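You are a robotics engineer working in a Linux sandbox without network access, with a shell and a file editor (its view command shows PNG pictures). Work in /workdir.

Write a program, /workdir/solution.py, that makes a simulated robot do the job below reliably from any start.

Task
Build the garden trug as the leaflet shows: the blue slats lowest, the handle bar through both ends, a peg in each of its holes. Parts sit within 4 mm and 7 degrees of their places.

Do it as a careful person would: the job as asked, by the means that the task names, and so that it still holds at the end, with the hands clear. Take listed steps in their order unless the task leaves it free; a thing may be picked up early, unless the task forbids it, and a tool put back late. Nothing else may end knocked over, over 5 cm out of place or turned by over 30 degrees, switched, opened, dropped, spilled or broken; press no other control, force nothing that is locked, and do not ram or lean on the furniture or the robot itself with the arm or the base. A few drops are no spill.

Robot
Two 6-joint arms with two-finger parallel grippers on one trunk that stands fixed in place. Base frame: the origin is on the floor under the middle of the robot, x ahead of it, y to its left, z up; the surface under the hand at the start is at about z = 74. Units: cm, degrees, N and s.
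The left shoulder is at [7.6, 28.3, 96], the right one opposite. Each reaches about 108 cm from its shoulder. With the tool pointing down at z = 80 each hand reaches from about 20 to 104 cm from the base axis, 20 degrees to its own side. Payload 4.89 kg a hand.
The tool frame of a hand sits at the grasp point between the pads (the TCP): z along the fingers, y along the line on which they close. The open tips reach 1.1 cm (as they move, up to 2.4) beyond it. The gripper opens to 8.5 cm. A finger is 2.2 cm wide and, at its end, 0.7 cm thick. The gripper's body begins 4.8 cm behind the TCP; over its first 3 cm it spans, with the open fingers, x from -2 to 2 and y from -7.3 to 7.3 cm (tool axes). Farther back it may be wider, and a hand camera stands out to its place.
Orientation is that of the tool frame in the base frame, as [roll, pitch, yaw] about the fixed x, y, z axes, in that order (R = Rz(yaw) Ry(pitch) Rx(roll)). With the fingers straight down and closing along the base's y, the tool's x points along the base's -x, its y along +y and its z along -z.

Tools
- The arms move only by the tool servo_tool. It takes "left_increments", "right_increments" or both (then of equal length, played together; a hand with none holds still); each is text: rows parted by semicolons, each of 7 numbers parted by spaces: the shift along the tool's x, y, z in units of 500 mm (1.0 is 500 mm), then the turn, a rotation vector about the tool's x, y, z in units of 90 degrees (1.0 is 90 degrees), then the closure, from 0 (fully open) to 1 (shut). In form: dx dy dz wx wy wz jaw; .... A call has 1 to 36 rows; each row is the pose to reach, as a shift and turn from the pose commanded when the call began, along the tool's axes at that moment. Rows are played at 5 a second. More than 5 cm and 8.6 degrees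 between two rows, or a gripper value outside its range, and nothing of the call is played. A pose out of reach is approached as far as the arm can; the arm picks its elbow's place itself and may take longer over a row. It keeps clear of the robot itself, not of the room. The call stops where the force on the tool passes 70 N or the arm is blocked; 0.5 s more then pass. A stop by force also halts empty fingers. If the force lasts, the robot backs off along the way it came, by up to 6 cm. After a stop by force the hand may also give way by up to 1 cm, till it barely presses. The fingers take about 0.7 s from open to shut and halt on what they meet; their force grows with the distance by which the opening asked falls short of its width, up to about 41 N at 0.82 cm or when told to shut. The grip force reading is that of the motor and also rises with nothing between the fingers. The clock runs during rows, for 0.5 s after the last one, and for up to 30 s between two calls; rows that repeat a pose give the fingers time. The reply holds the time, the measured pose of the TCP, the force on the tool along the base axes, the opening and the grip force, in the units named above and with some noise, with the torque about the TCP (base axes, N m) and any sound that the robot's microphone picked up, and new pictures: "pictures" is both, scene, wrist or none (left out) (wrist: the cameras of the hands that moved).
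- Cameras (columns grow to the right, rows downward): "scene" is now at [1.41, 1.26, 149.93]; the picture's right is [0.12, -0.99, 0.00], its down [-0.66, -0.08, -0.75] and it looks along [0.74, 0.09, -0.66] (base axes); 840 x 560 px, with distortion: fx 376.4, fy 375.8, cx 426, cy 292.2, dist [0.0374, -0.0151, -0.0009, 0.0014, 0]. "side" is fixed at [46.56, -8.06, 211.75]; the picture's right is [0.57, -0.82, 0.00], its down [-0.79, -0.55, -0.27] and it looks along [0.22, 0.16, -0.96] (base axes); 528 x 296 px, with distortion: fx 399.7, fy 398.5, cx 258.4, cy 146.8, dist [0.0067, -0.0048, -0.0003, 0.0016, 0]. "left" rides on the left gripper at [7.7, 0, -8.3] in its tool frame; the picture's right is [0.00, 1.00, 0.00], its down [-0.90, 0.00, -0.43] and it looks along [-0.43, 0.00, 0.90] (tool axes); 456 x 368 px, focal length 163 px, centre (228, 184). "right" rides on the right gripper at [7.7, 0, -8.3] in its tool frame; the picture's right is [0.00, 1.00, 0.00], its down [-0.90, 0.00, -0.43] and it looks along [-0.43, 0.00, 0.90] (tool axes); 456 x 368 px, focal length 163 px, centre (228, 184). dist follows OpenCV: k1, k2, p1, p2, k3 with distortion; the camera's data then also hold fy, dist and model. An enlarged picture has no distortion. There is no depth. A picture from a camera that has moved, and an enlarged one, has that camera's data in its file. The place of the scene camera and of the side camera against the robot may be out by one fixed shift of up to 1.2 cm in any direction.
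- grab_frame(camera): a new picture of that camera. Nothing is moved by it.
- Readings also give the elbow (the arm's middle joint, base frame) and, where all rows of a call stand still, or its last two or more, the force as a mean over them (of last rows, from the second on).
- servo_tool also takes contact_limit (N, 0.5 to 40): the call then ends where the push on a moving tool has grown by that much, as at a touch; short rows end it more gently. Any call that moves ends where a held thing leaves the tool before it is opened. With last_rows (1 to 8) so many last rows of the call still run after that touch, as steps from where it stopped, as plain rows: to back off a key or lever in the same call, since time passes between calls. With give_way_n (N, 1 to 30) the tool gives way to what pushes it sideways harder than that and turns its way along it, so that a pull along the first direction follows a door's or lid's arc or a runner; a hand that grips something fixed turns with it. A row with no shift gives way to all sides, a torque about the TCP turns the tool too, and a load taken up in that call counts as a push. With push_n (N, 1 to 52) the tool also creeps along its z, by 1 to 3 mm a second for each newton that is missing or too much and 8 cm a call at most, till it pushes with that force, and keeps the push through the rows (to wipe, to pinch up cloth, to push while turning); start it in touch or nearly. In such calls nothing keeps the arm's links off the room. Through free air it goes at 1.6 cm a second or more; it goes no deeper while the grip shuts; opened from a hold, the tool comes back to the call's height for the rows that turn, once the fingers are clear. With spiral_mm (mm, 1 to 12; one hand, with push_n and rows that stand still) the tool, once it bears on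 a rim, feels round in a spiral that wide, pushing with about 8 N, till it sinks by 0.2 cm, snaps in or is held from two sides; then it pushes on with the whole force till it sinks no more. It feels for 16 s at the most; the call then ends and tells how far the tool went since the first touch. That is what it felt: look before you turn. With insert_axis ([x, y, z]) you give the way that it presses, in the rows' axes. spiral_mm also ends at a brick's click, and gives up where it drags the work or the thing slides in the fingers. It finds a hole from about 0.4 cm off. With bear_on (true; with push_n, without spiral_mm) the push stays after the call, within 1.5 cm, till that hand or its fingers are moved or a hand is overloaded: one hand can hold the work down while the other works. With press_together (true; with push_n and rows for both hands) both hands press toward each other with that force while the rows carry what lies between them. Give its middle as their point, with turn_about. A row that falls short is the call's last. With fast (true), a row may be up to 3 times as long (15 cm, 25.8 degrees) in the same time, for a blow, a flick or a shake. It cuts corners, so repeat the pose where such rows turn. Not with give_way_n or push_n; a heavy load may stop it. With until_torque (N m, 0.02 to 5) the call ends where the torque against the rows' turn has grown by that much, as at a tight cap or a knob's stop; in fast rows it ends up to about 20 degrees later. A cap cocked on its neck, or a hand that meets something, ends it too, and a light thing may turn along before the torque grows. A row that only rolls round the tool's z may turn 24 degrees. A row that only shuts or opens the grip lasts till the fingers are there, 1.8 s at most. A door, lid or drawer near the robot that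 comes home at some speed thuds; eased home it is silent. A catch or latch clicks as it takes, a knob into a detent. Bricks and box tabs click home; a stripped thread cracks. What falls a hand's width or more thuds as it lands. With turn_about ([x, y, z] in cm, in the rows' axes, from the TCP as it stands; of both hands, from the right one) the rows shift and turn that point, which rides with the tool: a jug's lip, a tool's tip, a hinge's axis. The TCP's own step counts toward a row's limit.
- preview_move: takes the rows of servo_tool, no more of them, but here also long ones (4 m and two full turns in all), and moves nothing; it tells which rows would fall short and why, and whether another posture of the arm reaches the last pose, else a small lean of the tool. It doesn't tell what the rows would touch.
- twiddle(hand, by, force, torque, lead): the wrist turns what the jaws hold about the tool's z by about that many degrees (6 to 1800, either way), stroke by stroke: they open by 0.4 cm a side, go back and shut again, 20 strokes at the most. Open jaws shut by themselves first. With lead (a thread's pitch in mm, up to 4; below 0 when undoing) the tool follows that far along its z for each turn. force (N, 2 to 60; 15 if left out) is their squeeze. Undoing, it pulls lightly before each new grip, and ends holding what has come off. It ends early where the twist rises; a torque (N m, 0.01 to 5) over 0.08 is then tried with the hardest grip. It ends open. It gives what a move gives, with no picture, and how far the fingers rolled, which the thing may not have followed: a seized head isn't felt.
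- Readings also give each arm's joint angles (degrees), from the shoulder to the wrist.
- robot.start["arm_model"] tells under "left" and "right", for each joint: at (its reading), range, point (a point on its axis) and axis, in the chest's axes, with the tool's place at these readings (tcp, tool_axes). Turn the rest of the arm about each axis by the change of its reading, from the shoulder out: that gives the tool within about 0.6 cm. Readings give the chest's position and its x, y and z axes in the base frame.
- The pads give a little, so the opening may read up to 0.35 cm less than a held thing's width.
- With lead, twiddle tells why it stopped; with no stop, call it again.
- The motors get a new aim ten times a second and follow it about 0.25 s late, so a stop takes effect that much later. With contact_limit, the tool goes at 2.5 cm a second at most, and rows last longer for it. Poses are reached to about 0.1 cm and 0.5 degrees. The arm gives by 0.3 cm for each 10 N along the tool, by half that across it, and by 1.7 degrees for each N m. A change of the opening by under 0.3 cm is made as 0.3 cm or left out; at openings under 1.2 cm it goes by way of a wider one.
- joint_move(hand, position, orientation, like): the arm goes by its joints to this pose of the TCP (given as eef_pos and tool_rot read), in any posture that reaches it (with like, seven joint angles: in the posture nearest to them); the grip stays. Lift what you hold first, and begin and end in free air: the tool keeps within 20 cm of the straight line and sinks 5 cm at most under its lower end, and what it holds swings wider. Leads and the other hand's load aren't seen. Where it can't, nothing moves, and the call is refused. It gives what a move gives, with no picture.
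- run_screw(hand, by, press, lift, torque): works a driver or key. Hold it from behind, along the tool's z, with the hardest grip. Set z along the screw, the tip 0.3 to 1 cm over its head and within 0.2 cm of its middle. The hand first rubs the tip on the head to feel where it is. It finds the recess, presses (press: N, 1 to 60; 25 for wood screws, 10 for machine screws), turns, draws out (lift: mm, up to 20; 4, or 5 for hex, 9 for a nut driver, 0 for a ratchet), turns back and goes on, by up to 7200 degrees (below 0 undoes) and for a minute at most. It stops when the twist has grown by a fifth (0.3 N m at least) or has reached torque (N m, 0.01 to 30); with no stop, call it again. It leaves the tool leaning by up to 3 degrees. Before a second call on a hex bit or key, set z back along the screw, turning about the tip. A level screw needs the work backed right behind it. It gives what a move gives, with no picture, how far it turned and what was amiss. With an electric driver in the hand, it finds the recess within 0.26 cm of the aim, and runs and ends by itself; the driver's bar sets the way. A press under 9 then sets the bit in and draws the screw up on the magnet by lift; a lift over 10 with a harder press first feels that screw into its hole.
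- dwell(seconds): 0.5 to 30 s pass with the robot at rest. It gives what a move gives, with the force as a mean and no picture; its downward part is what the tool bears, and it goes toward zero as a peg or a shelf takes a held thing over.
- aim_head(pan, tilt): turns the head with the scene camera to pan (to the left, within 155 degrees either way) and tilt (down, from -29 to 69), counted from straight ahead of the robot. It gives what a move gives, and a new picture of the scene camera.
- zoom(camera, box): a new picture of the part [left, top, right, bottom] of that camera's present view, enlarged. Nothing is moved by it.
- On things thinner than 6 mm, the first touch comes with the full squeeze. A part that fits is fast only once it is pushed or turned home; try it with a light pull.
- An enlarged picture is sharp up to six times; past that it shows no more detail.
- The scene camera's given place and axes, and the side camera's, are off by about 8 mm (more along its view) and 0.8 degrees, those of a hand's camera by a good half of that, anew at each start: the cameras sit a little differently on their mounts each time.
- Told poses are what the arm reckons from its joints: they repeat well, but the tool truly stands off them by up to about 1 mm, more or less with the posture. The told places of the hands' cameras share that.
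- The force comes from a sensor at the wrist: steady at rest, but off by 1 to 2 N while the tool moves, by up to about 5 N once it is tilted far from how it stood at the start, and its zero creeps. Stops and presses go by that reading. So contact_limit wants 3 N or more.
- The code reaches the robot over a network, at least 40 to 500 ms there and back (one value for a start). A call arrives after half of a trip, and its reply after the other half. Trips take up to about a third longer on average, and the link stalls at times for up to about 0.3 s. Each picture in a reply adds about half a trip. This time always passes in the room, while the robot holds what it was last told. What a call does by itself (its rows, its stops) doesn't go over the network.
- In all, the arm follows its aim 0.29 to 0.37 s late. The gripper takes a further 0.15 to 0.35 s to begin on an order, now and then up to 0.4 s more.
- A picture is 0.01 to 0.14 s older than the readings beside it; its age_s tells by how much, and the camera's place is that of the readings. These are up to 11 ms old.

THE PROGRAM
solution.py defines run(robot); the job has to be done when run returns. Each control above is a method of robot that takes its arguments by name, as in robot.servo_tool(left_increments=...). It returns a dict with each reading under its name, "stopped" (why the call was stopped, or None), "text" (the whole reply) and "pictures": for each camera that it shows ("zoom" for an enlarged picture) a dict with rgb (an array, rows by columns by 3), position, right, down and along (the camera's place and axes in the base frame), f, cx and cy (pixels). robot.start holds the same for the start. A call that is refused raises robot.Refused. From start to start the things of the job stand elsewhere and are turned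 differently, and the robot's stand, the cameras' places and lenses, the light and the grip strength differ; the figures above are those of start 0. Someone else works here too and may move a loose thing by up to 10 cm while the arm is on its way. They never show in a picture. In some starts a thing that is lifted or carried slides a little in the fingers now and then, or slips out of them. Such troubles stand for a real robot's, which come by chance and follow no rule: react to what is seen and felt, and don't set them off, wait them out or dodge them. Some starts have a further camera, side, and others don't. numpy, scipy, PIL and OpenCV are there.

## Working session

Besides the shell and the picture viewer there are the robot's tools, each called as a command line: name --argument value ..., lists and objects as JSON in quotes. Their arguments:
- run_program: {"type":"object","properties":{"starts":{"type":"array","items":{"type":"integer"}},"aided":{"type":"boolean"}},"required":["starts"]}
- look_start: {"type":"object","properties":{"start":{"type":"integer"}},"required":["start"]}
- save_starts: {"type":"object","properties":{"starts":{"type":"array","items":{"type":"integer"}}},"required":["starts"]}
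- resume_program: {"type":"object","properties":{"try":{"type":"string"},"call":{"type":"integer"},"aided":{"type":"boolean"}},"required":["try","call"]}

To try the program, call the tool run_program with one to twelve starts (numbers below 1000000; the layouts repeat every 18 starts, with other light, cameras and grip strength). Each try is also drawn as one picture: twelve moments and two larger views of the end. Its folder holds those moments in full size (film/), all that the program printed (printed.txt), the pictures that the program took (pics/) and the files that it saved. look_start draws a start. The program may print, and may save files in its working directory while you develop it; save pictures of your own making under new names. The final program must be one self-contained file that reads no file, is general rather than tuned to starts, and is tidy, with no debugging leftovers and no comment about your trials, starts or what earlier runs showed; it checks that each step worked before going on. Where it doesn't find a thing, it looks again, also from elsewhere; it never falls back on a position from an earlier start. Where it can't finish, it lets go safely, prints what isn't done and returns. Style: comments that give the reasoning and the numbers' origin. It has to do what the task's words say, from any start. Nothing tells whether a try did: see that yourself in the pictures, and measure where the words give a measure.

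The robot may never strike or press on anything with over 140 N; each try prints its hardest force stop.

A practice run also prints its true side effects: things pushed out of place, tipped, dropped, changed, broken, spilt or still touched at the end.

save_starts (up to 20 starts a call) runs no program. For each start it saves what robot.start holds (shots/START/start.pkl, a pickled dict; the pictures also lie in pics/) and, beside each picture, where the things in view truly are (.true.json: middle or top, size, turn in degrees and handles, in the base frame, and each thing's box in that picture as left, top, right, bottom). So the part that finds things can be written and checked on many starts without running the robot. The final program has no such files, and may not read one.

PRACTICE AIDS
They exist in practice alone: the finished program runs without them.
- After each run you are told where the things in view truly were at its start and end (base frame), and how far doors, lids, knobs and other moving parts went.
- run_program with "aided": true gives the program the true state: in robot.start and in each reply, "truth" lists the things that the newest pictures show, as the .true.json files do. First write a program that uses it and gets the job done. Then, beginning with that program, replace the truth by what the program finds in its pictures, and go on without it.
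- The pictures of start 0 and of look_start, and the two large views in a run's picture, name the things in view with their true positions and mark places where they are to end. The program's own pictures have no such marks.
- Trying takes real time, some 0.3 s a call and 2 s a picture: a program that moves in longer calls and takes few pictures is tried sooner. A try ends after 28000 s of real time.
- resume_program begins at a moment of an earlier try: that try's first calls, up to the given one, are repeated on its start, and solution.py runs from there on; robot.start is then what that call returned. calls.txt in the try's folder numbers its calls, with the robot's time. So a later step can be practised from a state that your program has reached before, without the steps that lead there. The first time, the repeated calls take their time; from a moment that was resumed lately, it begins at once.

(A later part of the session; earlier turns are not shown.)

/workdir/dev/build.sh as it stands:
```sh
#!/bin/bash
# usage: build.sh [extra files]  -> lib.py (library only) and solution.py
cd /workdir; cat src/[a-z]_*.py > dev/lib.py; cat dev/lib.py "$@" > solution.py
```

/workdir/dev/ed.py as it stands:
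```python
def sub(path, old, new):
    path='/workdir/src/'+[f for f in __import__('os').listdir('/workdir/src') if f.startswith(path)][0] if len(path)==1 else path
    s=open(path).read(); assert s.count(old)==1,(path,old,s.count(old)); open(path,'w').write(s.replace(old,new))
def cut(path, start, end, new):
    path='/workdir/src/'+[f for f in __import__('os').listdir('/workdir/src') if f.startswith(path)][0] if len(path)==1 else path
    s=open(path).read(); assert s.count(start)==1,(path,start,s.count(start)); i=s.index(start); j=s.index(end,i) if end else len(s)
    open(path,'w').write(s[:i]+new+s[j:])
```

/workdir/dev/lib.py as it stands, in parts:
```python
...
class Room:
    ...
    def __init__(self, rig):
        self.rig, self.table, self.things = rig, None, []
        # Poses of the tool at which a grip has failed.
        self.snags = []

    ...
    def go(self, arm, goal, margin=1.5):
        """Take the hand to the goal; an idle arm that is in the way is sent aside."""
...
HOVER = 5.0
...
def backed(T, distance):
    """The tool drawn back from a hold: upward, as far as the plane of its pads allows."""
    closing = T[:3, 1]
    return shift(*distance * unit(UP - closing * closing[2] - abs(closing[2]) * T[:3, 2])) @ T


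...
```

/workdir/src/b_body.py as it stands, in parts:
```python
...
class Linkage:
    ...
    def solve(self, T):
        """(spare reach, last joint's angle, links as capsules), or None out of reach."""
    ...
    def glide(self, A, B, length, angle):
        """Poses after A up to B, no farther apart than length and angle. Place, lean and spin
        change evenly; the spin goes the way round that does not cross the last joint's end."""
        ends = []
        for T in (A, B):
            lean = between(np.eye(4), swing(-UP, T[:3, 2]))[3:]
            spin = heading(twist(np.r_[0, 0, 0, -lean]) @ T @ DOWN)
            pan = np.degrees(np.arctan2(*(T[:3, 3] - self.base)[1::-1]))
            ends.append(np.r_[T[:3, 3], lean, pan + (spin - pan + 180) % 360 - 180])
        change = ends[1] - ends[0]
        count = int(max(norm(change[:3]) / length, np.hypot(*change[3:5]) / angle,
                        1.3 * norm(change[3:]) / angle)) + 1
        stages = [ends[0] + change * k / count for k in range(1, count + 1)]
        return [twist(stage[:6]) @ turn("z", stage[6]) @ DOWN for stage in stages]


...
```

```bash
cd /workdir; cat src/h_job.py; cat src/d_arms.py
```

```text
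# --------------------------------------------------------------------------------------------
# The job
# --------------------------------------------------------------------------------------------

# About so many mishaps are put right before the job is given up; grave ones weigh more.
PATIENCE = 18
# A real grip is never quite the planned one, so it may fall short of the plan's margins.
GRIP_SLACK = 0.35


class Job:
    def __init__(self, robot):
        self.rig = Rig(robot)
        self.room = Room(self.rig)
        self.sight = Sight(self.rig, self.room)
        self.frame = frame = self.sight.frame
        self.bar = next(part for part in self.sight.parts if part.shape is BAR)
        rows = ("a blue slat in its groove", BLUE_SLAT), ("a plain slat on a blue one", PLAIN_SLAT)
        self.stages = [[slat_place(name, shape, frame, side, row) for side in (-1, 1)]
                       for row, (name, shape) in enumerate(rows)]
        self.stages += [[bar_place(frame)], [peg_place(self.bar, end) for end in (-1, 1)]]
        self.ready = self.inspected = False
        # The place being filled, and how often that was tried with the present hold.
        self.target, self.tries = None, 0

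    # ---- taking and giving

    def approach(self, arm, T, hold):
        self.rig.set_opening(arm, hold.opening)
        self.room.go(arm, backed(T, HOVER))

    def close_on(self, arm, part, hold):
        """From above the part, go down and grip it; if that fails, come back up empty."""
        rig, T = self.rig, part.pose @ hold.tool
        rig.move(arm, [backed(T, HOVER - 1)], 1.0)
        if rig.move(arm, [T], 0.6, contact_limit=4.0) and apart(arm.pose, T)[0] > 0.3:
            fault = f"the fingers met something on the way down to the {part.name}"
        else:
            rig.set_opening(arm, 0)
            # The pads give by up to 0.35 cm. In a rough hold the part may turn as they close.
            least = EMPTY if hold.use == "shift" else hold.width - 0.45
            if least < arm.opening < hold.width + 0.3:
                arm.hold(part)
                arm.use, self.tries = hold.use, 0
                return
            fault = f"the fingers shut to {arm.opening} cm on the {part.name}"
        self.room.snags.append(T)
        self.let_go(arm, hold.opening)
        raise Trouble(fault)

    def let_go(self, arm, opening=None):
        arm.load = None
        self.rig.set_opening(arm, opening or arm.opening + 2 * LEAVING + 0.05)
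        self.rig.move(arm, [backed(arm.aim, 4)], 1.0)

    def reach_for(self, arm, part, hold, twin):
        """Bring the hand over the part, and make sure that all is still as it was."""
        rig, sight = self.rig, self.sight
        part.pose = twin
        self.approach(arm, twin @ hold.tool, hold)
        if not sight.check_frame([rig.look(None, self.frame.corners, 4.0)]):
            raise Trouble("the frame has been moved")
        views = [rig.look(arm, part.corners), rig.look(None, part.corners, 4.0)]
        if not sight.confirm(part, views) or differ(part.shape, part.pose, twin) > 1:
            sight.lose(part)
            raise Trouble(f"the {part.name} is not where it was")
        part.pose = nearest_twin(part.shape, part.pose, twin)

    def take(self, arm, part, hold, twin, lift):
        self.reach_for(arm, part, hold, twin)
        try:
            self.close_on(arm, part, hold)
        except Trouble:
            self.sight.lose(part)
            raise
        if lift:
            self.rig.move(arm, [raised(arm.aim, HOVER)], 1.0)

    def push_out(self, part, arm, start, end):
        """Push a part over the table. It may turn or roll on the way, so it is then looked for."""
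        rig, T = self.rig, part.pose
        self.reach_for(arm, part, Hold(inv(T) @ start, 0, play=0), T)
        part.pose = end @ inv(start) @ T
        self.sight.lose(part)
        if not rig.move(arm, [start], 0.6, contact_limit=4.0):
            rig.move(arm, [end], 0.5, contact_limit=4.0)
        rig.move(arm, [backed(arm.aim, HOVER)], 1.0)

    def pass_on(self, giver, T, twin, hold):
        """Take the load to the meeting and give it into the other hand."""
        rig, part, taker = self.rig, giver.load, self.rig.other(giver)
        part.pose = part.pose @ twin
        giver.hold(part)
        self.room.go(giver, T)
        self.approach(taker, part.pose @ hold.tool, hold)
        views = [rig.look(camera, part.corners) for camera in (taker, giver, None)]
        self.sight.find_in_hand(giver, views)
        self.close_on(taker, part, hold)
        self.let_go(giver)

    def set_down(self, arm, T):
        """Put the load down with the tool at T or, without a T, on whatever is right below it."""
        part = arm.load
        if T is None:
            T = raised(arm.aim, self.room.level - part.corners[:, 2].min())
        else:
            self.room.go(arm, raised(T, 3))
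        self.rig.move(arm, [T], 0.4, contact_limit=3.0)
        self.let_go(arm)
        self.sight.lose(part)

    # ---- putting in

    def watch(self, arm, place, hold, way, before=()):
        """Post the other hand where its camera sees the part go in, across the head's gaze and
        clear of the arm, also at the poses that it takes before."""
        host, part = place.host.pose, Thing("part", place.shape, None)
        poses = [host @ station @ hold.tool for station in (*way.poses[1::-1], *way.poses[2:])]
        stances = [Stance(arm.linkage, T, hold.width + 2 * LEAVING, part, inv(hold.tool))
                   for T in (*poses, backed(poses[-1], 4), *before)]
        points = put(host @ way.poses[1], place.shape.probes[::7])
        gaze = unit(points.mean(0) - self.rig.head_picture["position"])

        def merit(direction, distance, T):
            return norm(np.cross(direction, gaze)) - distance / 40

        self.room.outlook(self.rig.other(arm), points, self.room.besides(arm.load), merit, stances)

    def views_of(self, arm, place, part):
        """The part and its place, from all three cameras."""
        in_bar = place.host is self.bar
        points = np.vstack([part.corners, put(place.pose, part.shape.corners) if in_bar
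                            else self.frame.corners])
        return [self.rig.look(camera, points, 3.5 if in_bar else 1.0)
                for camera in (arm, None, self.rig.other(arm))]

    def measure(self, arm, place):
        """See the load against its host, and with that its grip."""
        sight, part, host = self.sight, arm.load, place.host
        views = self.views_of(arm, place, part)
        sight.find_in_hand(arm, views)
        things = list(dict.fromkeys((part, self.frame, host)))
        before = [thing.pose for thing in things]
        unknowns = [loose(part, HELD, arm.pads), loose(self.frame), *sight.slack(views)]
        if host is self.bar:
            # The bar can slide in the windows, but has little other play.
            unknowns.append(loose(host, (0.3, 0.05, 0.04, 0.5, 0.15, 0.15), host.pose))
        if min(fit(views, things, unknowns, self.room.things).values()) < FAIR_FIT:
            for thing, T in zip(things, before):
                thing.pose = T
            raise Trouble(f"the {part.name} and its place do not show as they should")
        if host is self.bar:
            host.seat = inv(self.frame.pose) @ host.pose
        sight.follow_frame()
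        arm.hold(part)

    def guide(self, arm, goal, key, pace=0.6):
        """Bring the load to the goal pose, with its key point exact. A chamfer that shifts the
        frame into line may stop the first push; the second is a little firmer."""
        load = arm.load
        error = Rotation.from_matrix(goal[:3, :3] @ load.pose[:3, :3].T).as_rotvec(degrees=True)
        if abs(error).max() > 0.3:
            pivot = shift(*put(load.pose, key))
            self.rig.move(arm, [pivot @ twist(np.r_[0, 0, 0, error]) @ inv(pivot) @ arm.aim], 0.5)
        # Whole steps of the arm's 1 mm lattice are carried out as they are asked.
        for limit in (4.0, 7.0):
            step = np.round(put(goal, key) - put(load.pose, key), 1)
            path = [shift(*step) @ arm.aim]
            stopped = step.any() and self.rig.move(arm, path, pace, contact_limit=limit)
            if not stopped or norm(put(goal, key) - put(load.pose, key)) < 0.25:
                return
        raise Trouble(f"the {load.name} met something on its way in")

    def align(self, arm, place, station, key):
        """Measure and correct until the load stands at the station."""
        for _ in range(4):
            self.measure(arm, place)
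            goal = place.host.pose @ station
            settled = differ(place.shape, arm.load.pose, goal) < 0.25
            self.guide(arm, goal, key)
            if settled:
                return
        raise Trouble(f"the {arm.load.name} does not come in line with its place")

    def insert(self, arm, place, way):
        part, host = arm.load, place.host
        if not way.begun:
            self.room.go(arm, host.pose @ way.poses[0] @ inv(arm.grip))
        for step, (station, key) in enumerate(zip(way.poses, way.keys)):
            if step:
                self.guide(arm, host.pose @ station, key, 0.5)
            # The bar is checked in its seat, too: the pegs need both its holes outside.
            if station is not way.poses[-1] or part is self.bar:
                self.align(arm, place, station, key)
            # If the part has swung between the pads, the hand now leans and needs other room.
            # Its model is about 5 mm too large where that tells.
            deepest = arm.bare(host.pose @ way.poses[-1] @ inv(arm.grip))
            if not step and self.room.gap(arm, deepest, ()) < -0.5:
                raise Trouble(f"the {part.name} has shifted so that the hand has no room")
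            if host is self.bar and put(station, (0, 0, -PEG_HALF))[2] < BAR_SIDE - 0.3:
                # With its tip in the bore, the peg draws the bar to the middle, where its head
                # clears the wall.
                host.seat = shift(-host.seat[0, 3]) @ host.seat
                self.sight.follow_frame()
                self.guide(arm, host.pose @ station, key, 0.3)
        self.let_go(arm)
        part.pose = nearest_twin(part.shape, place.pose, part.pose)
        if not (self.sight.confirm(part, self.views_of(arm, place, part), STEADY)
                and self.note_seat(part, place)):
            self.sight.lose(part)
            raise Trouble(f"the {part.name} does not sit in its place")

    def note_seat(self, part, place):
        """Count the place as done if the part sits there, well within the task's 4 mm and 7°."""
        T = nearest_twin(part.shape, part.pose, place.pose)
        distance, angle = apart(T, place.pose)
        if distance < 0.3 and angle < 5:
            part.pose, part.seat, place.part = T, inv(self.frame.pose) @ T, part
        return place.part is part

    def deliver(self, arm, place):
        """Get the load on from where it is: in, to the other hand, or else back on the table.
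        A hold that has failed three times is given up for a fresh one."""
        planner, part = Planner(self.room, place), arm.load
        self.tries += 1
        hold = Hold(inv(arm.grip), arm.opening, use="shift" if self.tries > 3 else arm.use)
        if hold.use != "shift":
            self.sight.check_frame([self.rig.look(None, self.frame.corners, 4.0)])
        ways = place.open_ways(part.pose)
        way = planner.way_in(arm, hold, ways, GRIP_SLACK)[1]
        if ways[0].begun and not way:
            self.guide(arm, place.host.pose @ ways[0].begun.poses[0], ways[0].keys[0])
        if way:
            self.watch(arm, place, hold, way)
            self.insert(arm, place, way)
        elif meeting := planner.meeting(arm, hold):
            self.pass_on(arm, *meeting)
        else:
            self.set_down(arm, planner.resting_pose(arm) if self.tries <= 5 else None)

    # ---- the order of the work

    def open_places(self):
        """The places still open in the first stage that is not done, the farthest first."""
        for stage in self.stages:
            if places := [place for place in stage if place.part is None]:
                return sorted(places, key=lambda place: -place.pose[0, 3])
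        return []

    def fit_next(self, places):
        """Find the parts for these places, and bring one of them as far as one hand can."""
        sight = self.sight
        self.room.park()
        sight.review()
        parts = [part for part in sight.parts
                 if part.shape is places[0].shape and part.seat is None]
        for part in sight.parts:
            # A part that lies unseen might be knocked over, so none stays lost for long.
            if part.pose is None and (part in parts or part.clue is not None or not self.target):
                sight.hunt(part, [place.pose for place in places if part in parts])
        parts = [part for part in parts if part.pose is not None]
        if not parts:
            raise Trouble(f"there is nothing to be seen that makes {places[0].name}", weight=6)
        if any(self.note_seat(part, place) for part in parts for place in places):
            return
        # A part that is half in comes first.
        begun = [([part], place) for part in parts for place in places if place.begun_by(part)]
        parts, self.target = begun[0] if begun else (parts, places[0])
        planner = Planner(self.room, self.target)
        plan = cheapest([(*planner.pick_up(part), part) for part in parts])
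        if plan[0] == np.inf:
            if push := planner.push(parts[0]):
                self.push_out(parts[0], *push)
                return
            sight.lose(parts[0])
            raise Trouble(f"no hand can get at the {parts[0].name}", weight=4)
        _, arm, hold, twin, way, part = plan
        if way:
            self.watch(arm, self.target, hold, way, descent(twin @ hold.tool))
        self.take(arm, part, hold, twin, lift=not begun)
        if way:
            self.insert(arm, self.target, way)

    def inspect(self):
        """A last look at what could have been knocked out, the bar and the pegs: a part that
        does not show is looked for again."""
        self.room.park()
        views = self.sight.overview()
        self.sight.check_frame(views)
        for place in itertools.chain(*self.stages[2:]):
            if self.sight.search(place.part, views).lack(place.part.pose) > 0.45:
                self.sight.lose(place.part)
                place.part = None
        self.inspected = True

    def advance(self):
        """Do the next piece of work."""
        loaded = [arm for arm in self.rig.arms if arm.load]
        if not self.ready:
            self.room.park()
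            self.sight.first_look()
            self.ready = True
        elif loaded:
            self.deliver(loaded[0], self.target)
        elif places := self.open_places():
            self.fit_next(places)
        else:
            self.inspect()

    def attempt(self, step, *arguments):
        """Take a step and report what goes wrong in it. Returns the patience that it has cost."""
        try:
            try:
                step(*arguments)
            except Dropped as drop:
                self.sight.lose(drop.thing)
                self.rig.move(drop.arm, [backed(drop.arm.aim, 3)], 1.0)
                raise
        except Exception as trouble:
            print(f"Trouble: {trouble}.")
            return getattr(trouble, "weight", 3)
        # Passing a part back and forth has to come to an end, too.
        return 0.2

    def build(self):
        patience, places = PATIENCE, list(itertools.chain(*self.stages))
        while patience > 0 and not (self.inspected and all(place.part for place in places)):
            patience -= self.attempt(self.advance)
        # Whatever is still held is put down, and the hands are taken away.
        for arm, self.tries in itertools.product(self.rig.arms, (3, 5)):
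            if arm.load:
                self.attempt(self.deliver, arm, self.target)
        self.attempt(self.room.park)
        for place in places:
            if place.part is None:
                print(f"Not done: {place.name}.")


def run(robot):
    Job(robot).build()


# --------------------------------------------------------------------------------------------
# Moving and taking pictures
# --------------------------------------------------------------------------------------------

class Dropped(Trouble):
    """The fingers have shut on nothing where they held a thing."""

    def __init__(self, arm, thing):
        super().__init__(f"the {thing.name} slipped out of the {arm.name} hand")
        self.arm, self.thing = arm, thing


class Arm:
    """One arm: its latest readings, the pose last commanded (its aim), and the thing in its
    hand (its load) with its pose there (the grip) and what that grip is good for (its use)."""

    def __init__(self, robot, name):
        # At rest the hand hides nothing of the table from the head's camera.
        self.name, self.rest = name, shift(45, 48 if name == "left" else -48, 108) @ DOWN
        self.linkage, self.camera = Linkage(robot.start, name), Camera(name)
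        self.jaw, self.load, self.grip, self.width, self.use = 0.0, None, None, None, None
        self.note(robot.start)
        self.aim = self.pose

    def note(self, reply):
        axes = Rotation.from_euler("xyz", reply[self.name + "_tool_rot"], degrees=True)
        self.pose = pose(axes.as_matrix(), reply[self.name + "_eef_pos"])
        self.opening = reply[self.name + "_width"]
        self.force = np.array(reply[self.name + "_wrist_force"])
        if self.load:
            self.load.pose = self.pose @ self.grip

    def hold(self, thing):
        """Count the thing as held, where it is now believed to be."""
        self.load, self.grip, self.width = thing, rigid(inv(self.pose) @ thing.pose), self.opening

    def check_load(self):
        """The fingers keep pressing, so their opening tells when the load has slipped."""
        if self.load and self.opening < EMPTY:
            load, self.load = self.load, None
            raise Dropped(self, load)
        if self.load and self.opening < self.width - 0.5:
            self.width, self.use = self.opening, "shift"
            raise Trouble(f"the {self.load.name} has turned in the {self.name} hand")

    def stance(self, T):
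        return Stance(self.linkage, T, self.opening, self.load, self.grip)

    def bare(self, T=None):
        """The arm without its load, which counts among the things of the room."""
        return Stance(self.linkage, self.pose if T is None else T, self.opening)

    @property
    def pads(self):
        """The middle of the pads' last 2 cm, about which a held part can swing."""
        return self.pose @ shift(z=fingertip(self.opening) - 1)


class Rig:
    """The robot's controls, in poses and views."""

    def __init__(self, robot):
        self.robot = robot
        self.arms = [Arm(robot, name) for name in HANDS]
        self.head, self.head_picture = Camera("scene"), robot.start["pictures"]["scene"]
        self.shots = {}

    def other(self, arm):
        return self.arms[arm is self.arms[0]]

    def note(self, reply):
        self.shots = {}
        for arm in self.arms:
            arm.note(reply)
        return reply

    def play(self, arm, poses, **options):
        """Send the poses as rows. Returns why the robot stopped, if it did."""
        for first in range(0, len(poses), 36):
            batch = poses[first:first + 36]
            rows = [np.r_[between(arm.aim, T) / (50, 50, 50, 90, 90, 90), arm.jaw] for T in batch]
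            text = ";".join(" ".join(f"{value:.7f}" for value in row) for row in rows)
            try:
                reply = self.robot.servo_tool(**{arm.name + "_increments": text}, **options)
            except self.robot.Refused as refusal:
                raise Trouble(f"a move of the {arm.name} arm was refused: {refusal}")
            self.note(reply)
            # The arm takes up its aim in steps of 0.1 cm and 0.5 degrees. If it is farther off
            # than that explains, it was stopped or fell short, and rows count from where it is.
            distance, angle = apart(batch[-1], arm.pose)
            arm.aim = rigid(batch[-1]) if distance < 0.13 and angle < 0.5 else arm.pose
            for each in self.arms:
                each.check_load()
            if reply["stopped"]:
                return reply["stopped"]
        return None

    def move(self, arm, path, pace=3.0, **options):
        """Go through the poses of the path at pace cm a row, easing out of and into each."""
        poses = []
        for A, B in zip([arm.aim, *path], path):
            fine = arm.linkage.glide(A, B, pace / 4, min(8.0, 3 * pace) / 4)
            picks = [k for k in range(1, len(fine) + 1)
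                     if k % 4 == 0 or k in (1, len(fine) - 3, len(fine) - 1, len(fine))]
            poses += [fine[k - 1] for k in picks]
        return self.play(arm, poses + poses[-1:], **options)

    def set_opening(self, arm, opening):
        """The opening falls evenly with the closure; 0 gives the hardest grip."""
        arm.jaw = float(np.clip(1 - opening / FULL_OPENING, 0, 1))
        self.play(arm, [arm.aim] * 3)

    def aim_head(self, target):
        x, y, z = target - self.head_picture["position"]
        reply = self.robot.aim_head(pan=float(np.degrees(np.arctan2(y, x))),
                                    tilt=float(np.degrees(np.arctan2(-z, np.hypot(x, y)))))
        self.head_picture = self.note(reply)["pictures"]["scene"]

    def blank(self, arm=None, T=None, stances=None):
        """The view that a hand's camera (None: the head's) would have, without taking it."""
        stances = stances or [each.bare() for each in self.arms if each is not arm]
        if arm is None:
            return View(Shot(self.head, told_pose(self.head_picture), stances), self.head_picture)
        T = arm.pose if T is None else T
        fingers = Thing("gripper", Gripper.at(arm.opening).shape, T)
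        return View(Shot(arm.camera, T @ MOUNT, stances, [fingers]),
                    self.robot.start["pictures"][arm.name])

    def look(self, arm, points, margin=1.5):
        """A picture from a hand's camera (None: the head's), enlarged round the points."""
        whole = self.blank(arm)
        pixels, depth = whole.project(points)
        border = margin * whole.f / np.maximum(depth, 5)[:, None]
        low = np.clip((pixels - border).min(0), 0, whole.size)
        high = np.clip((pixels + border).max(0), 0, whole.size)
        # Keep the picture's proportions; past six times there is no more detail.
        half = whole.size * np.clip(((high - low) / whole.size).max(), 1 / 6, 1) / 2
        middle = np.clip((low + high) / 2, half, whole.size - half)
        corners = [round(float(v)) for v in (*(middle - half), *(middle + half))]
        picture = self.robot.zoom(camera=whole.shot.camera.name, box=corners)["pictures"]["zoom"]
        if arm not in self.shots:
            # A picture's axes are told more finely than the tool's. A hand camera's place is
            # taken from the TCP, so that what it measures is in the terms that the arm moves in.
            told = told_pose(picture)
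            if arm is not None:
                told = pose((told @ inv(MOUNT))[:3, :3], arm.pose[:3, 3]) @ MOUNT
            whole.shot.told = told
            self.shots[arm] = whole.shot
        return View(self.shots[arm], picture)


def told_pose(picture):
    axes = Rotation.from_matrix(np.c_[picture["right"], picture["down"], picture["along"]])
    return pose(axes.as_matrix(), picture["position"])
```

```bash
cd /workdir/dev; cat > e23.py <<'EOF'
from ed import *
sub('b','''            pan = np.degrees(np.arctan2(*(T[:3, 3] - self.base)[1::-1]))
            ends.append(np.r_[T[:3, 3], lean, pan + (spin - pan + 180) % 360 - 180])
''','''            # The spin is roughly the arm's own heading less the last joint's angle.
            pan = np.degrees(np.arctan2(*(T[:3, 3] - self.base)[1::-1]))
            rough = pan - (self.solve(T) or (0, 0))[1]
            ends.append(np.r_[T[:3, 3], lean, rough + (spin - rough + 180) % 360 - 180])
''')
sub('h','''        self.room.go(arm, backed(T, HOVER))

    def close_on''','''        try:
            self.room.go(arm, backed(T, HOVER))
        except Trouble:
            self.room.snags.append(T)
            raise

    def close_on''')
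sub('e','''        # Poses of the tool at which a grip has failed.
''','''        # Poses of the tool that were not reached, or at which a grip has failed.
''')
EOF
python3 e23.py; ./build.sh dev/debug.py dev/hooks.py dev/force_rand.py; python3 t_r5.py 021_start22/d0244 021_start22/d0330 019_start0/d0109 019_start3/d0266 020_start0/d0110; cat force_rand.py
```

```text
021_start22/d0244 right load None other [61.4 10.9 84.5] rpy[135.   0.  30.] blue slat
  END [ 45. -48. 108.] rpy[180.   0. 180.] spare 36.5 roll -29 gap 0.65 other 8.00 []
  END [58.1  1.7 88. ] rpy[-135.    0.   30.] spare 24.1 roll 158 gap 1.69 other 4.19 []
  -> [[55.0, -1.0, 99.0], [58.0, 2.0, 88.0]] 0
021_start22/d0330 right load None other [61.3 11.  84.3] rpy[-135.   -0. -150.] blue slat
  END [ 45. -48. 108.] rpy[180.   0. 180.] spare 36.5 roll -29 gap 0.65 other 8.00 []
  END [58.   1.7 87.9] rpy[-135.    0.   30.] spare 24.5 roll 158 gap 1.75 other 4.25 []
  -> [[55.0, -1.0, 99.0], [58.0, 2.0, 88.0]] 0
019_start0/d0109 right load None other [66.3 10.9 84.4] rpy[-135.    0. -150.] blue slat
  END [ 45. -48. 108.] rpy[180.   0. 180.] spare 36.5 roll -29 gap 0.66 other 8.00 []
  END [63.   1.7 87.9] rpy[-135.   -0.   30.] spare 19.9 roll 157 gap 1.65 other 4.15 []
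  -> [[60.0, -1.0, 99.0], [63.0, 2.0, 88.0]] 0
019_start3/d0266 left load plain slat other [ 44.9 -48.  108.1] rpy[180.   0. 180.] None
  END [69.6  1.9 83.2] rpy[179.   0. 175.] spare 16.6 roll -17 gap 1.90 other 8.00 [('blue slat', 1.9), ('plain slat', -0.08)]
  END [61.7  3.9 84.4] rpy[135.  -0. -30.] spare 23.3 roll -151 gap 2.00 other 8.00 [('plain slat', -0.49)]
  -> [[62.0, 4.0, 84.0]] 0
020_start0/d0110 right load None other [66.3 11.  84.4] rpy[-135.   -0. -150.] blue slat
  END [ 45. -48. 108.] rpy[180.   0. 180.] spare 36.5 roll -29 gap 0.66 other 8.00 []
  END [63.   1.7 88. ] rpy[-135.   -0.   30.] spare 19.7 roll 156 gap 1.75 other 4.25 []
  -> [[60.0, -1.0, 99.0], [63.0, 2.0, 88.0]] 0
_R = dict(n=0, rng=None)
_tr0 = Room.travel
def _tr(self, arm, path):
    if _R['rng'] is None: _R['rng'] = np.random.default_rng(int(abs(self.rig.robot.start['left_eef_pos'][0]) * 100) + int(self.rig.head_picture['f'] * 10))
    if arm.load and path and _R['n'] < 4 and _R['rng'].random() < 0.33:
        _R['n'] += 1
        fine = [T for A, B in zip([arm.aim, *path], path) for T in arm.linkage.glide(A, B, 2.0, 6)]
        k = _R['rng'].integers(1, len(fine) + 1)
        self.rig.play(arm, fine[:k])
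        part, arm.load = arm.load, None
        print('forced drop', part.name, part.pose[:3, 3].round(1), f'{k}/{len(fine)}')
        w = arm.opening
        self.rig.set_opening(arm, w + 0.6); arm.load = part; self.rig.set_opening(arm, 0)
        print('still held')
        return self.rig.play(arm, fine[k:] + fine[-1:])
    _tr0(self, arm, path)
Room.travel = _tr
```

```bash
cd /workdir; cat src/f_sight.py
```

```text
# --------------------------------------------------------------------------------------------
# Finding the things
# --------------------------------------------------------------------------------------------

# How far one shot may be off once its camera is calibrated: the arm's own error is up to 1 mm.
SLACK = (0.04, 0.04, 0.04, 0.06, 0.06, 0.06)
# How far a held part may be off, in the tool's axes: flat pads let it slide and turn only in
# their plane.
HELD = (0.4, 0.04, 0.4, 0.4, 3.0, 0.3)
# How far a part may be off that has been measured from all sides, or has been put in its seat.
STEADY = (0.2, 0.2, 0.2, 1.5, 1.5, 1.5)
SLAT_IN_RACK = RACK_FLOOR + SLAT_HALF[2]
# The table's height as the task gives it; the calibration measures it.
TABLE_LEVEL = 74.0
# A model that lies right finds nine tenths of its edge points in a picture; one that has locked
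# on to the wrong edges, a board's thickness off, finds two thirds at best.
GOOD_FIT, FAIR_FIT = 0.85, 0.65


def most_lack(thing):
    """How much of a thing's colour may be missing: a peg's thin shank blurs into its background."""
    return 0.4 if thing.shape is PEG else 0.15


class Part(Thing):
    """A part of the trug. In the frame it keeps its seat, a pose against the frame. While it is
    lost it has no pose; its clue is then the last one that it had."""

    def __init__(self, name, shape):
        super().__init__(name, shape, None)
        self.seat, self.clue = None, None


class Sight:
    """Keeps the room's things where the cameras show them to be."""

    def __init__(self, rig, room):
        self.rig, self.room = rig, room
        self.frame = Thing("frame", FRAME, None)
        self.leaflet = Thing("leaflet", LEAFLET, None)
        self.block = Thing("block", BLOCK, None)
        self.parts = [Part(name, shape) for name, shape in (
            ("blue slat", BLUE_SLAT), ("blue slat", BLUE_SLAT), ("bar", BAR),
            ("plain slat", PLAIN_SLAT), ("plain slat", PLAIN_SLAT), ("peg", PEG), ("peg", PEG))]

    def search(self, thing, views, above=-10.0):
        return Search(thing.shape, views, self.room.besides(thing), self.room.table, above)

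    def enter(self, thing, T):
        thing.pose = T
        self.room.things = self.room.besides(thing) + [thing]

    def forget(self, *things):
        self.room.things = self.room.besides(*things)
        for thing in things:
            thing.pose = None

    def lose(self, part):
        part.clue, part.seat = part.pose, None
        self.forget(part)

    def follow_frame(self):
        for part in self.parts:
            if part.seat is not None:
                part.pose = self.frame.pose @ part.seat

    def best_fit(self, thing, starts, views, doubt, handle=None, enough=GOOD_FIT,
                 reaches=(0.5, 0.4, 0.3, 0.18, 0.1)):
        """Fit the thing from one start after another, till one fits well enough; keep the best."""
        best = (-1.0, None)
        for start in starts:
            thing.pose = start
            unknowns = [loose(thing, doubt, handle)]
            share = fit(views, [thing], unknowns, self.room.things, reaches)[thing]
            best = max(best, (share, thing.pose), key=lambda entry: entry[0])
            if share > enough:
                break
        thing.pose = best[1]
        return best[0]

    @staticmethod
    def slack(views):
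        return [Unknown(shot, "error", SLACK, expected=np.eye(4))
                for shot in dict.fromkeys(view.shot for view in views)]

    # ---- the first look round

    def first_look(self):
        """Find everything that the head's camera shows, and calibrate the cameras on the way."""
        self.forget(self.frame, self.block, *self.parts)
        found = self.search(self.frame, [self.scan()]).sweep(0, range(0, 180, 5))
        if not found or found[0][0] < 0.35:
            raise Trouble("the frame is not to be seen")
        self.enter(self.frame, found[0][1])
        self.calibrate()
        self.scan()
        self.enter(self.frame, self.frame.pose)
        self.take_stock()

    def scan(self):
        """Start afresh with the table and the leaflet. Returns the view that shows them."""
        rig, room = self.rig, self.room
        level = room.level if room.table else TABLE_LEVEL
        rig.aim_head(np.array([80.0, 10.0, level + 4]))
        view = rig.look(None, box((50, 110), AREA[2:], (level, level + 26)), 0)
        view.learn_tint(level)
        room.table, room.things = view.table_top(level), []
        sheet = Thing("sheet", SHEET, None)
        found = self.search(sheet, [view]).sweep(0, range(-140, -39, 5))
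        if found and found[0][0] > 0.5:
            sheet.pose = found[0][1]
            fit([view], [sheet], [loose(sheet)], [], (1.0, 0.6, 0.3))
            self.enter(self.leaflet, sheet.pose)
        return view

    def calibrate(self):
        """Learn how the three cameras sit, with the frame as the gauge.

        A wrong mount makes the frame seem to move as the hand turns, so each hand looks from
        four attitudes that differ as much as its reach allows.
        """
        rig, room, frame = self.rig, self.room, self.frame
        sightings = []
        for arm in rig.arms:
            attitudes = []

            def novelty(direction, distance, T):
                spread = min((2 * np.sqrt(max(0.0, 3 - np.sum(T[:3, :3] * A))) for A in attitudes),
                             default=-direction[2])
                slant = norm(direction[:2]) if attitudes else 0.0
                return min(spread, 2.2) + slant / 2 - abs(distance - 29) / 15

            for _ in range(4):
                if not room.outlook(arm, frame.corners, room.besides(frame), novelty, margin=3.0):
                    break
                attitudes.append(arm.pose[:3, :3])
                if arm.camera.tint is None:
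                    rig.look(arm, frame.corners, 99).learn_tint(room.level)
                sightings.append(self.sight_frame(rig.look(arm, frame.corners, 3.0)))
            room.park()
        sightings.append(self.sight_frame(rig.look(None, frame.corners, 4.0)))
        views, first = [view for view, _ in sightings], sightings[0][1]
        frame.pose = shift(*first[:2, 3], room.level) @ turn("z", heading(first))
        for view, seen in sightings:
            view.shot.error = inv(view.shot.pose) @ frame.pose @ inv(seen) @ view.shot.pose
        cameras = dict.fromkeys(view.shot.camera for view in views)
        unknowns = [loose(frame, (3, 3, 0.4, 0.05, 0.05, 5)),
                    *(Unknown(camera, "error", (1, 1, 1, 0.8, 0.8, 0.8), expected=np.eye(4))
                      for camera in cameras), *self.slack(views)]
        share = fit(views, [frame], unknowns, room.things, (0.18, 0.18, 0.18, 0.1))[frame]
        # If the frame was moved meanwhile, no mounts can bring the shots into agreement.
        if share < FAIR_FIT or max(norm(view.shot.error[:3, 3]) for view in views) > 0.3:
            for camera in cameras:
                camera.error = np.eye(4)
            raise Trouble("the cameras do not agree on where the frame stands")
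        rig.shots = {}
        room.table.pose = shift(z=frame.pose[2, 3])

    def sight_frame(self, view):
        """The view, and where the frame seems to be in it."""
        frame, believed = self.frame, self.frame.pose
        rough = self.search(frame, [view]).climb(believed, (2, 2, 0.5, 0, 0, 3), rounds=8)[1]
        # A wall's two faces are easily mixed up, so further starts lie that far round the first.
        jolts = [np.zeros(6), *np.random.default_rng(0).normal(size=(30, 6)) * (1, 1, 1, 0, 0, 2)]
        doubt = (1, 1, 1, 0.7, 0.7, 3)
        self.best_fit(frame, (rough @ twist(jolt) for jolt in jolts), [view], doubt,
                      reaches=(1.0, 0.7, 0.5, 0.3, 0.3, 0.18))
        # So wide a search may end on shadows or on things nearby; a narrow one does not.
        rough = shift(*frame.middle) @ turn("z", heading(frame.pose)) @ shift(*-FRAME.middle)
        share = self.best_fit(frame, (rough @ twist(0.3 * jolt) for jolt in jolts), [view], doubt,
                              enough=0.93, reaches=(0.3, 0.3, 0.18, 0.18))
        seen, frame.pose = frame.pose, believed
        if share < FAIR_FIT:
            raise Trouble("the frame is not where it was")
        return view, seen

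    def overview(self):
        """Three enlarged views of the head's camera that cover the work area."""
        level, (x, y) = self.room.level, self.frame.pose[:2, 3]
        return [self.rig.look(None, box((x - 28, x + 20), (y + a, y + b), (level, level + 10)), 0)
                for a, b in ((-55, -8), (-24, 24), (8, 55))]

    def take_stock(self):
        """Find the things as they are laid out: slats in racks, the rest square on the table."""
        views = self.overview()
        self.check_frame(views)
        # The height of a thing's origin, and the step in which headings are tried.
        layouts = {PEG: (PEG_HALF, 180), BAR: (BAR_SIDE, 3), BLOCK: (0, 10)}
        for thing in (*self.parts, self.block):
            racked = thing.shape not in layouts
            height, step = (SLAT_IN_RACK, 4) if racked else layouts[thing.shape]
            search = self.search(thing, views, RACK_TOP + 0.2 if racked else -10.0)
            rack = Thing("rack", RACK, None)
            for score, T in search.sweep(height, range(0, 180, step)):
                if score < (0.3 if thing.shape is PEG else 0.55):
                    break
                self.enter(thing, T)
                if racked:
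                    self.enter(rack, raised(T, -SLAT_IN_RACK))
                # A racked slat shows so few edges that it fits well even a thickness off.
                starts = (T @ turn("z", yaw) @ shift(y=aside) for yaw in (0, -2.5, 2.5)
                          for aside in (0, -0.45, 0.45, -0.9, 0.9))
                if self.best_fit(thing, starts, views, RESTING, enough=0.96) > FAIR_FIT:
                    rack.pose = raised(thing.pose, -SLAT_IN_RACK)
                    break
                self.forget(thing, rack)

    # ---- keeping track

    def confirm(self, thing, views, doubt=RESTING):
        """Refine the pose of a thing at rest. False if it is not there, None if it is hidden."""
        believed, others = thing.pose, self.room.besides(thing)
        probes = put(believed, thing.shape.probes)
        if max(view.shows(probes, others).mean() for view in views) < 0.3:
            return None
        # A wide search finds a thing that has shifted, but may lock on to a neighbouring edge.
        fits = []
        for reaches in ((0.18, 0.18, 0.1), (0.5, 0.3, 0.18, 0.1)):
            thing.pose = believed
            unknowns = [loose(thing, doubt), *self.slack(views)]
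            fits.append((fit(views, [thing], unknowns, others, reaches)[thing], thing.pose))
        share, thing.pose = max(fits, key=lambda entry: entry[0])
        # A long part that was moved along itself still has most of its edges in place, but
        # one end of the model then sticks out.
        if share > FAIR_FIT and self.search(thing, views).lack(thing.pose) < most_lack(thing):
            return True
        thing.pose = believed
        return False

    def find_in_hand(self, arm, views):
        """Find a held part, which may have slid down or swung between the pads."""
        part, pads, believed = arm.load, arm.pads, arm.load.pose

        def starts():
            yield believed
            search = self.search(part, views)
            for angle in (3, 15):
                spread = (0.4, 0, 0.8, 0, angle, 0)
                yield search.climb(raised(believed, -0.5), spread, pads, rounds=7, count=400)[1]
            for drop, angle in itertools.product((0.6, 1.2, 1.8, 0), (0, -4, 4)):
                yield raised(pads @ turn("y", angle) @ inv(pads) @ believed, -drop)

        if self.best_fit(part, starts(), views, HELD, pads) < 0.5:
            part.pose = believed
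            raise Trouble(f"the {part.name} does not show in the hand")
        arm.hold(part)

    def check_frame(self, views):
        """Make sure of the frame. If it has been moved, find it again, with the parts in it."""
        frame, believed = self.frame, self.frame.pose
        if self.confirm(frame, views) is False:
            inside = [part for part in self.parts if part.seat is not None]
            whole = Shape(FRAME.pieces + [put(part.seat, piece) for part in inside
                                          for piece in part.shape.pieces], "parts", grain=1.2)
            (x, y), yaw, views = believed[:2, 3], round(heading(believed)), self.overview()
            search = Search(whole, views, self.room.besides(frame, *inside), self.room.table)
            for _, frame.pose in search.sweep(0, range(yaw - 40, yaw + 41, 5),
                                              (x - 16, x + 16, y - 16, y + 16)):
                self.follow_frame()
                if fit(views, [frame], [loose(frame)], self.room.things)[frame] > FAIR_FIT:
                    break
            else:
                frame.pose = believed
                self.follow_frame()
                raise Trouble("the frame is not to be seen")
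        self.follow_frame()
        return differ(FRAME, frame.pose, believed) < 1.0

    def review(self):
        """With the arms parked, check the frame and the parts that still lie about."""
        views = self.overview()
        self.check_frame(views)
        for part in self.parts:
            if part.pose is not None and part.seat is None and self.confirm(part, views) is False:
                self.lose(part)

    # ---- looking for what is lost

    def survey(self, spot):
        """Views of a spot from the head and from two places of each hand, all far apart."""
        rig, room = self.rig, self.room
        near, wide = (box((-half, half), (-half, half), (0, 3)) + (*spot[:2], room.level)
                      for half in (8, 18))
        views = [rig.look(None, wide)]
        gazes = [unit(near.mean(0) - views[0].shot.pose[:3, 3])]

        def novelty(direction, distance, T):
            return 2 * min(norm(direction - gaze) for gaze in gazes) - abs(distance - 29) / 20

        for arm in rig.arms:
            for _ in range(2):
                if room.outlook(arm, near, room.things, novelty, margin=3.0):
                    views.append(rig.look(arm, wide))
                    gazes.append(arm.pose[:3, 2])
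            room.park()
        return views

    def recognise(self, part, views, spot, hints):
        """Look in the views for a part in any attitude, round the spot and at the hinted poses."""
        search = self.search(part, views)
        model = Thing(part.name, CREASED.get(part.shape, part.shape), None)

        def fitted(thing, starts, doubt, reaches=(0.7, 0.5, 0.3, 0.3, 0.18, 0.1)):
            return self.best_fit(thing, starts, views, doubt, None, 0.9, reaches), thing.pose

        found = sorted((fitted(model, [T], FREE) for cloud in search.clouds(spot)
                        for score, T in search.poses_in(cloud)[:4] if score > 0),
                       key=lambda entry: -entry[0])
        # A fit that is nearly right may have caught on a wrong edge, and is jolted off it.
        jolts = list(itertools.product((0, -14, 14, -24, 24), (0, -0.3)))
        found += [fitted(model, (raised(T @ turn("x", roll), z) for roll, z in jolts), FREE,
                         (0.24, 0.24, 0.18, 0.1)) for share, T in found[:2] if share > 0.45]
        # Of two that fit about equally, a hinted pose is the likelier. But an empty seat has
        # many of the edges that its part would have, so a hint has to fit well.
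        options = [(share, T, FAIR_FIT, 0.0) for share, T in found]
        options += [(*fitted(part, [T], STEADY), GOOD_FIT - 0.05, 0.1) for T in hints]
        best = (0.0, None)
        for share, part.pose, least, bonus in options:
            # A part rests on something, and does not pass through anything.
            gap = min(part.gap(thing, 1.0) for thing in (self.room.table, *self.room.things))
            if gap > -0.5 and share > (least if gap < 0.3 else GOOD_FIT):
                lack, score = search.lack(part.pose), search.scores(part.pose[None])[0]
                merit = share - lack + score / 2 + bonus
                if lack < most_lack(part) and merit > best[0]:
                    best = (merit, part.pose)
        part.pose = None
        if best[1] is not None:
            self.enter(part, best[1])
            fit(views, [part], [loose(part, STEADY)], self.room.things, (0.18, 0.1))

    def hunt(self, part, hints=()):
        """Look for a lost part with all cameras: first where it was last, then behind the
        frame, which hides much from the head, then all over the table."""
        x, y = self.frame.pose[:2, 3]
        spots = [(x + a, y + b) for a, b in ((9, 0), (5, -28), (5, 28), (-16, -14), (-16, 18))]
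        if part.clue is not None:
            spots, hints = [part.clue[:2, 3], *spots], [part.clue, *hints]
        for spot in spots:
            self.recognise(part, self.survey(spot), spot, hints)
            if part.pose is not None and norm(part.middle[:2] - spot) > 14:
                # At the edge of the views it shows too poorly to be sure of it.
                spot, seen = part.middle[:2], part.pose
                self.forget(part)
                self.recognise(part, self.survey(spot), spot, [seen])
            if part.pose is not None:
                break
        part.clue = None
```

```bash
cd /workdir/dev; timeout 500 python3 t_plan.py 0 9 10 14 2>&1 | tail -50
```

```text
0 [80.7 17.1] -92 ['4l', '5l', '4l', '6r', '2l', '6l', '9l'] 20
9 [91.1 17.6] -83 ['12l', '14r>pass', '10l', '16r>pass', '3l', '7r', '5l'] 32
10 [82.   9.3] 96 ['5l', '5r', '5l', '5r', '3r', '5r', '20r>rest>4l'] 41
14 [86.4 22. ] -101 ['5l', '7l', '5l', '14r>pass', '4r', '4l', '5l'] 32
```

run_program --starts '[22,26,28,32]'

```text
start 22: the program ran to its end; ended at 1233 s after 481 calls; force stops 0; side effects: none; picture: runs/022_start22/film.png
truly, at the start (base frame, cm): trug frame middle [73.1, 17.5, 83.0], turned -93.0 degrees; side slat middle [74.6, 47.5, 76.5], turned -90.0 degrees; side slat middle [74.6, -7.5, 76.5], turned -90.0 degrees; side slat middle [79.4, 47.5, 76.5], turned -90.0 degrees; side slat middle [79.4, -7.5, 76.5], turned -90.0 degrees; handle bar middle [56.6, -0.9, 75.0], turned 68.0 degrees; locking peg middle [83.6, 33.2, 76.5], turned 52.0 degrees; locking peg middle [85.1, 3.0, 76.5], turned 136.0 degrees
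truly, at the end (base frame, cm): trug frame middle [73.1, 17.5, 83.0], turned -93.0 degrees; side slat middle [77.8, 17.3, 77.1], turned 87.0 degrees; side slat middle [68.4, 17.8, 77.1], turned 87.0 degrees; side slat middle [77.8, 17.3, 80.9], turned 87.0 degrees; side slat middle [68.4, 17.7, 80.9], turned -93.0 degrees; handle bar middle [73.2, 17.4, 88.9], turned -93.0 degrees; locking peg middle [73.8, 30.5, 89.6], turned 160.0 degrees; locking peg middle [72.5, 4.5, 89.6], turned -92.0 degrees
[100] >>> forced drop blue slat [61.8 12.9 91.1] 23/29
[103] >>> Trouble: the blue slat slipped out of the left hand.
[152] >>> forced drop blue slat [61.8 18.7 79.3] 3/10
[155] >>> Trouble: the blue slat slipped out of the right hand.
[176] >>> Trouble: the blue slat is not where it was.
[217] >>> forced drop blue slat [64.2 14.3 88.5] 19/22
[220] >>> Trouble: the blue slat slipped out of the right hand.
[281] >>> forced drop plain slat [79.4 44.3 87.5] 22/55
[284] >>> Trouble: the plain slat slipped out of the left hand.

start 26: the program ran to its end; ended at 1209 s after 433 calls; force stops 0; side effects: tg handle was dropped, not set down; picture: runs/022_start26/film.png
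truly, at the start (base frame, cm): trug frame middle [75.9, 13.6, 83.0], turned -107.0 degrees; side slat middle [74.6, 42.5, 76.5], turned -90.0 degrees; side slat middle [74.6, -12.5, 76.5], turned -90.0 degrees; side slat middle [79.4, 42.5, 76.5], turned -90.0 degrees; side slat middle [79.4, -12.5, 76.5], turned -90.0 degrees; handle bar middle [59.3, 34.9, 75.0], turned 79.0 degrees; locking peg middle [62.7, -2.8, 76.5], turned 147.0 degrees; locking peg middle [58.7, 12.3, 76.5], turned -87.0 degrees
truly, at the end (base frame, cm): trug frame middle [75.9, 13.6, 83.0], turned -107.0 degrees; side slat middle [80.3, 12.3, 77.1], turned -107.0 degrees; side slat middle [71.4, 15.1, 77.1], turned 73.0 degrees; side slat middle [80.4, 12.3, 80.9], turned -107.0 degrees; side slat middle [71.4, 15.0, 80.9], turned -107.0 degrees; handle bar middle [75.9, 13.7, 88.9], turned 73.0 degrees; locking peg middle [72.2, 1.3, 89.6], turned -159.0 degrees; locking peg middle [79.7, 26.1, 89.6], turned -1.0 degrees
[ 78] >>> forced drop blue slat [63.9  0.  88.9] 32/53
[ 81] >>> Trouble: the blue slat slipped out of the right hand.
[109] >>> forced drop blue slat [63.8  0.6 85. ] 4/23
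[112] >>> Trouble: the blue slat slipped out of the left hand.
[177] >>> Trouble: the plain slat slipped out of the left hand.
[268] >>> forced drop bar [84.1 40.5 90.8] 20/21
[271] >>> Trouble: the bar slipped out of the left hand.
[299] >>> forced drop bar [84.  40.8 87.3] 4/5
[302] >>> Trouble: the bar slipped out of the left hand.

start 28: the program ran to its end; ended at 946 s after 400 calls; force stops 0; side effects: none; picture: runs/022_start28/film.png
truly, at the start (base frame, cm): trug frame middle [82.0, 9.3, 83.0], turned 96.0 degrees; side slat middle [79.6, 37.5, 76.5], turned -90.0 degrees; side slat middle [79.6, -17.5, 76.5], turned -90.0 degrees; side slat middle [84.4, 37.5, 76.5], turned -90.0 degrees; side slat middle [84.4, -17.5, 76.5], turned -90.0 degrees; handle bar middle [62.1, 5.8, 75.0], turned -61.0 degrees; locking peg middle [64.2, -15.2, 76.5], turned 6.0 degrees; locking peg middle [93.7, -17.1, 76.5], turned -36.0 degrees
truly, at the end (base frame, cm): trug frame middle [82.0, 9.3, 83.0], turned 96.0 degrees; side slat middle [86.7, 9.7, 77.1], turned 96.0 degrees; side slat middle [77.3, 8.8, 77.1], turned 96.0 degrees; side slat middle [86.7, 9.7, 80.9], turned 96.0 degrees; side slat middle [77.3, 8.8, 80.9], turned -84.0 degrees; handle bar middle [82.0, 9.3, 88.9], turned -84.0 degrees; locking peg middle [80.7, 22.1, 89.6], turned -129.0 degrees; locking peg middle [83.4, -3.6, 89.6], turned 57.0 degrees
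[ 44] >>> forced drop blue slat [89.5 35.4 90.4] 8/21
[ 47] >>> Trouble: the blue slat slipped out of the left hand.
[210] >>> forced drop bar [ 62.  -23.3  83.4] 46/65
[213] >>> Trouble: the bar slipped out of the right hand.
[278] >>> forced drop peg [81.7 -4.5 93.9] 30/31
[281] >>> Trouble: the peg slipped out of the right hand.
[344] >>> forced drop peg [65.3 -0.5 77.9] 50/57
[347] >>> Trouble: the peg slipped out of the right hand.

start 32: the program ran to its end; ended at 793 s after 319 calls; force stops 0; side effects: none; picture: runs/022_start32/film.png
truly, at the start (base frame, cm): trug frame middle [86.4, 22.0, 83.0], turned -101.0 degrees; side slat middle [84.6, 47.5, 76.5], turned -90.0 degrees; side slat middle [84.6, -7.5, 76.5], turned -90.0 degrees; side slat middle [89.4, 47.5, 76.5], turned -90.0 degrees; side slat middle [89.4, -7.5, 76.5], turned -90.0 degrees; handle bar middle [67.4, 30.5, 75.0], turned 98.0 degrees; locking peg middle [74.3, 21.7, 76.5], turned 32.0 degrees; locking peg middle [75.4, 3.8, 76.5], turned -93.0 degrees
truly, at the end (base frame, cm): trug frame middle [86.4, 22.0, 83.0], turned -101.0 degrees; side slat middle [91.1, 21.2, 77.1], turned -101.0 degrees; side slat middle [81.8, 22.9, 77.1], turned -101.0 degrees; side slat middle [91.0, 21.2, 80.9], turned -101.0 degrees; side slat middle [81.8, 23.0, 80.9], turned 79.0 degrees; handle bar middle [86.4, 22.1, 88.9], turned 79.0 degrees; locking peg middle [88.9, 34.8, 89.6], turned 112.0 degrees; locking peg middle [83.9, 9.4, 89.6], turned -178.0 degrees
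[160] >>> forced drop plain slat [63.  25.6 87.3] 52/62
[163] >>> Trouble: the plain slat slipped out of the left hand.
```

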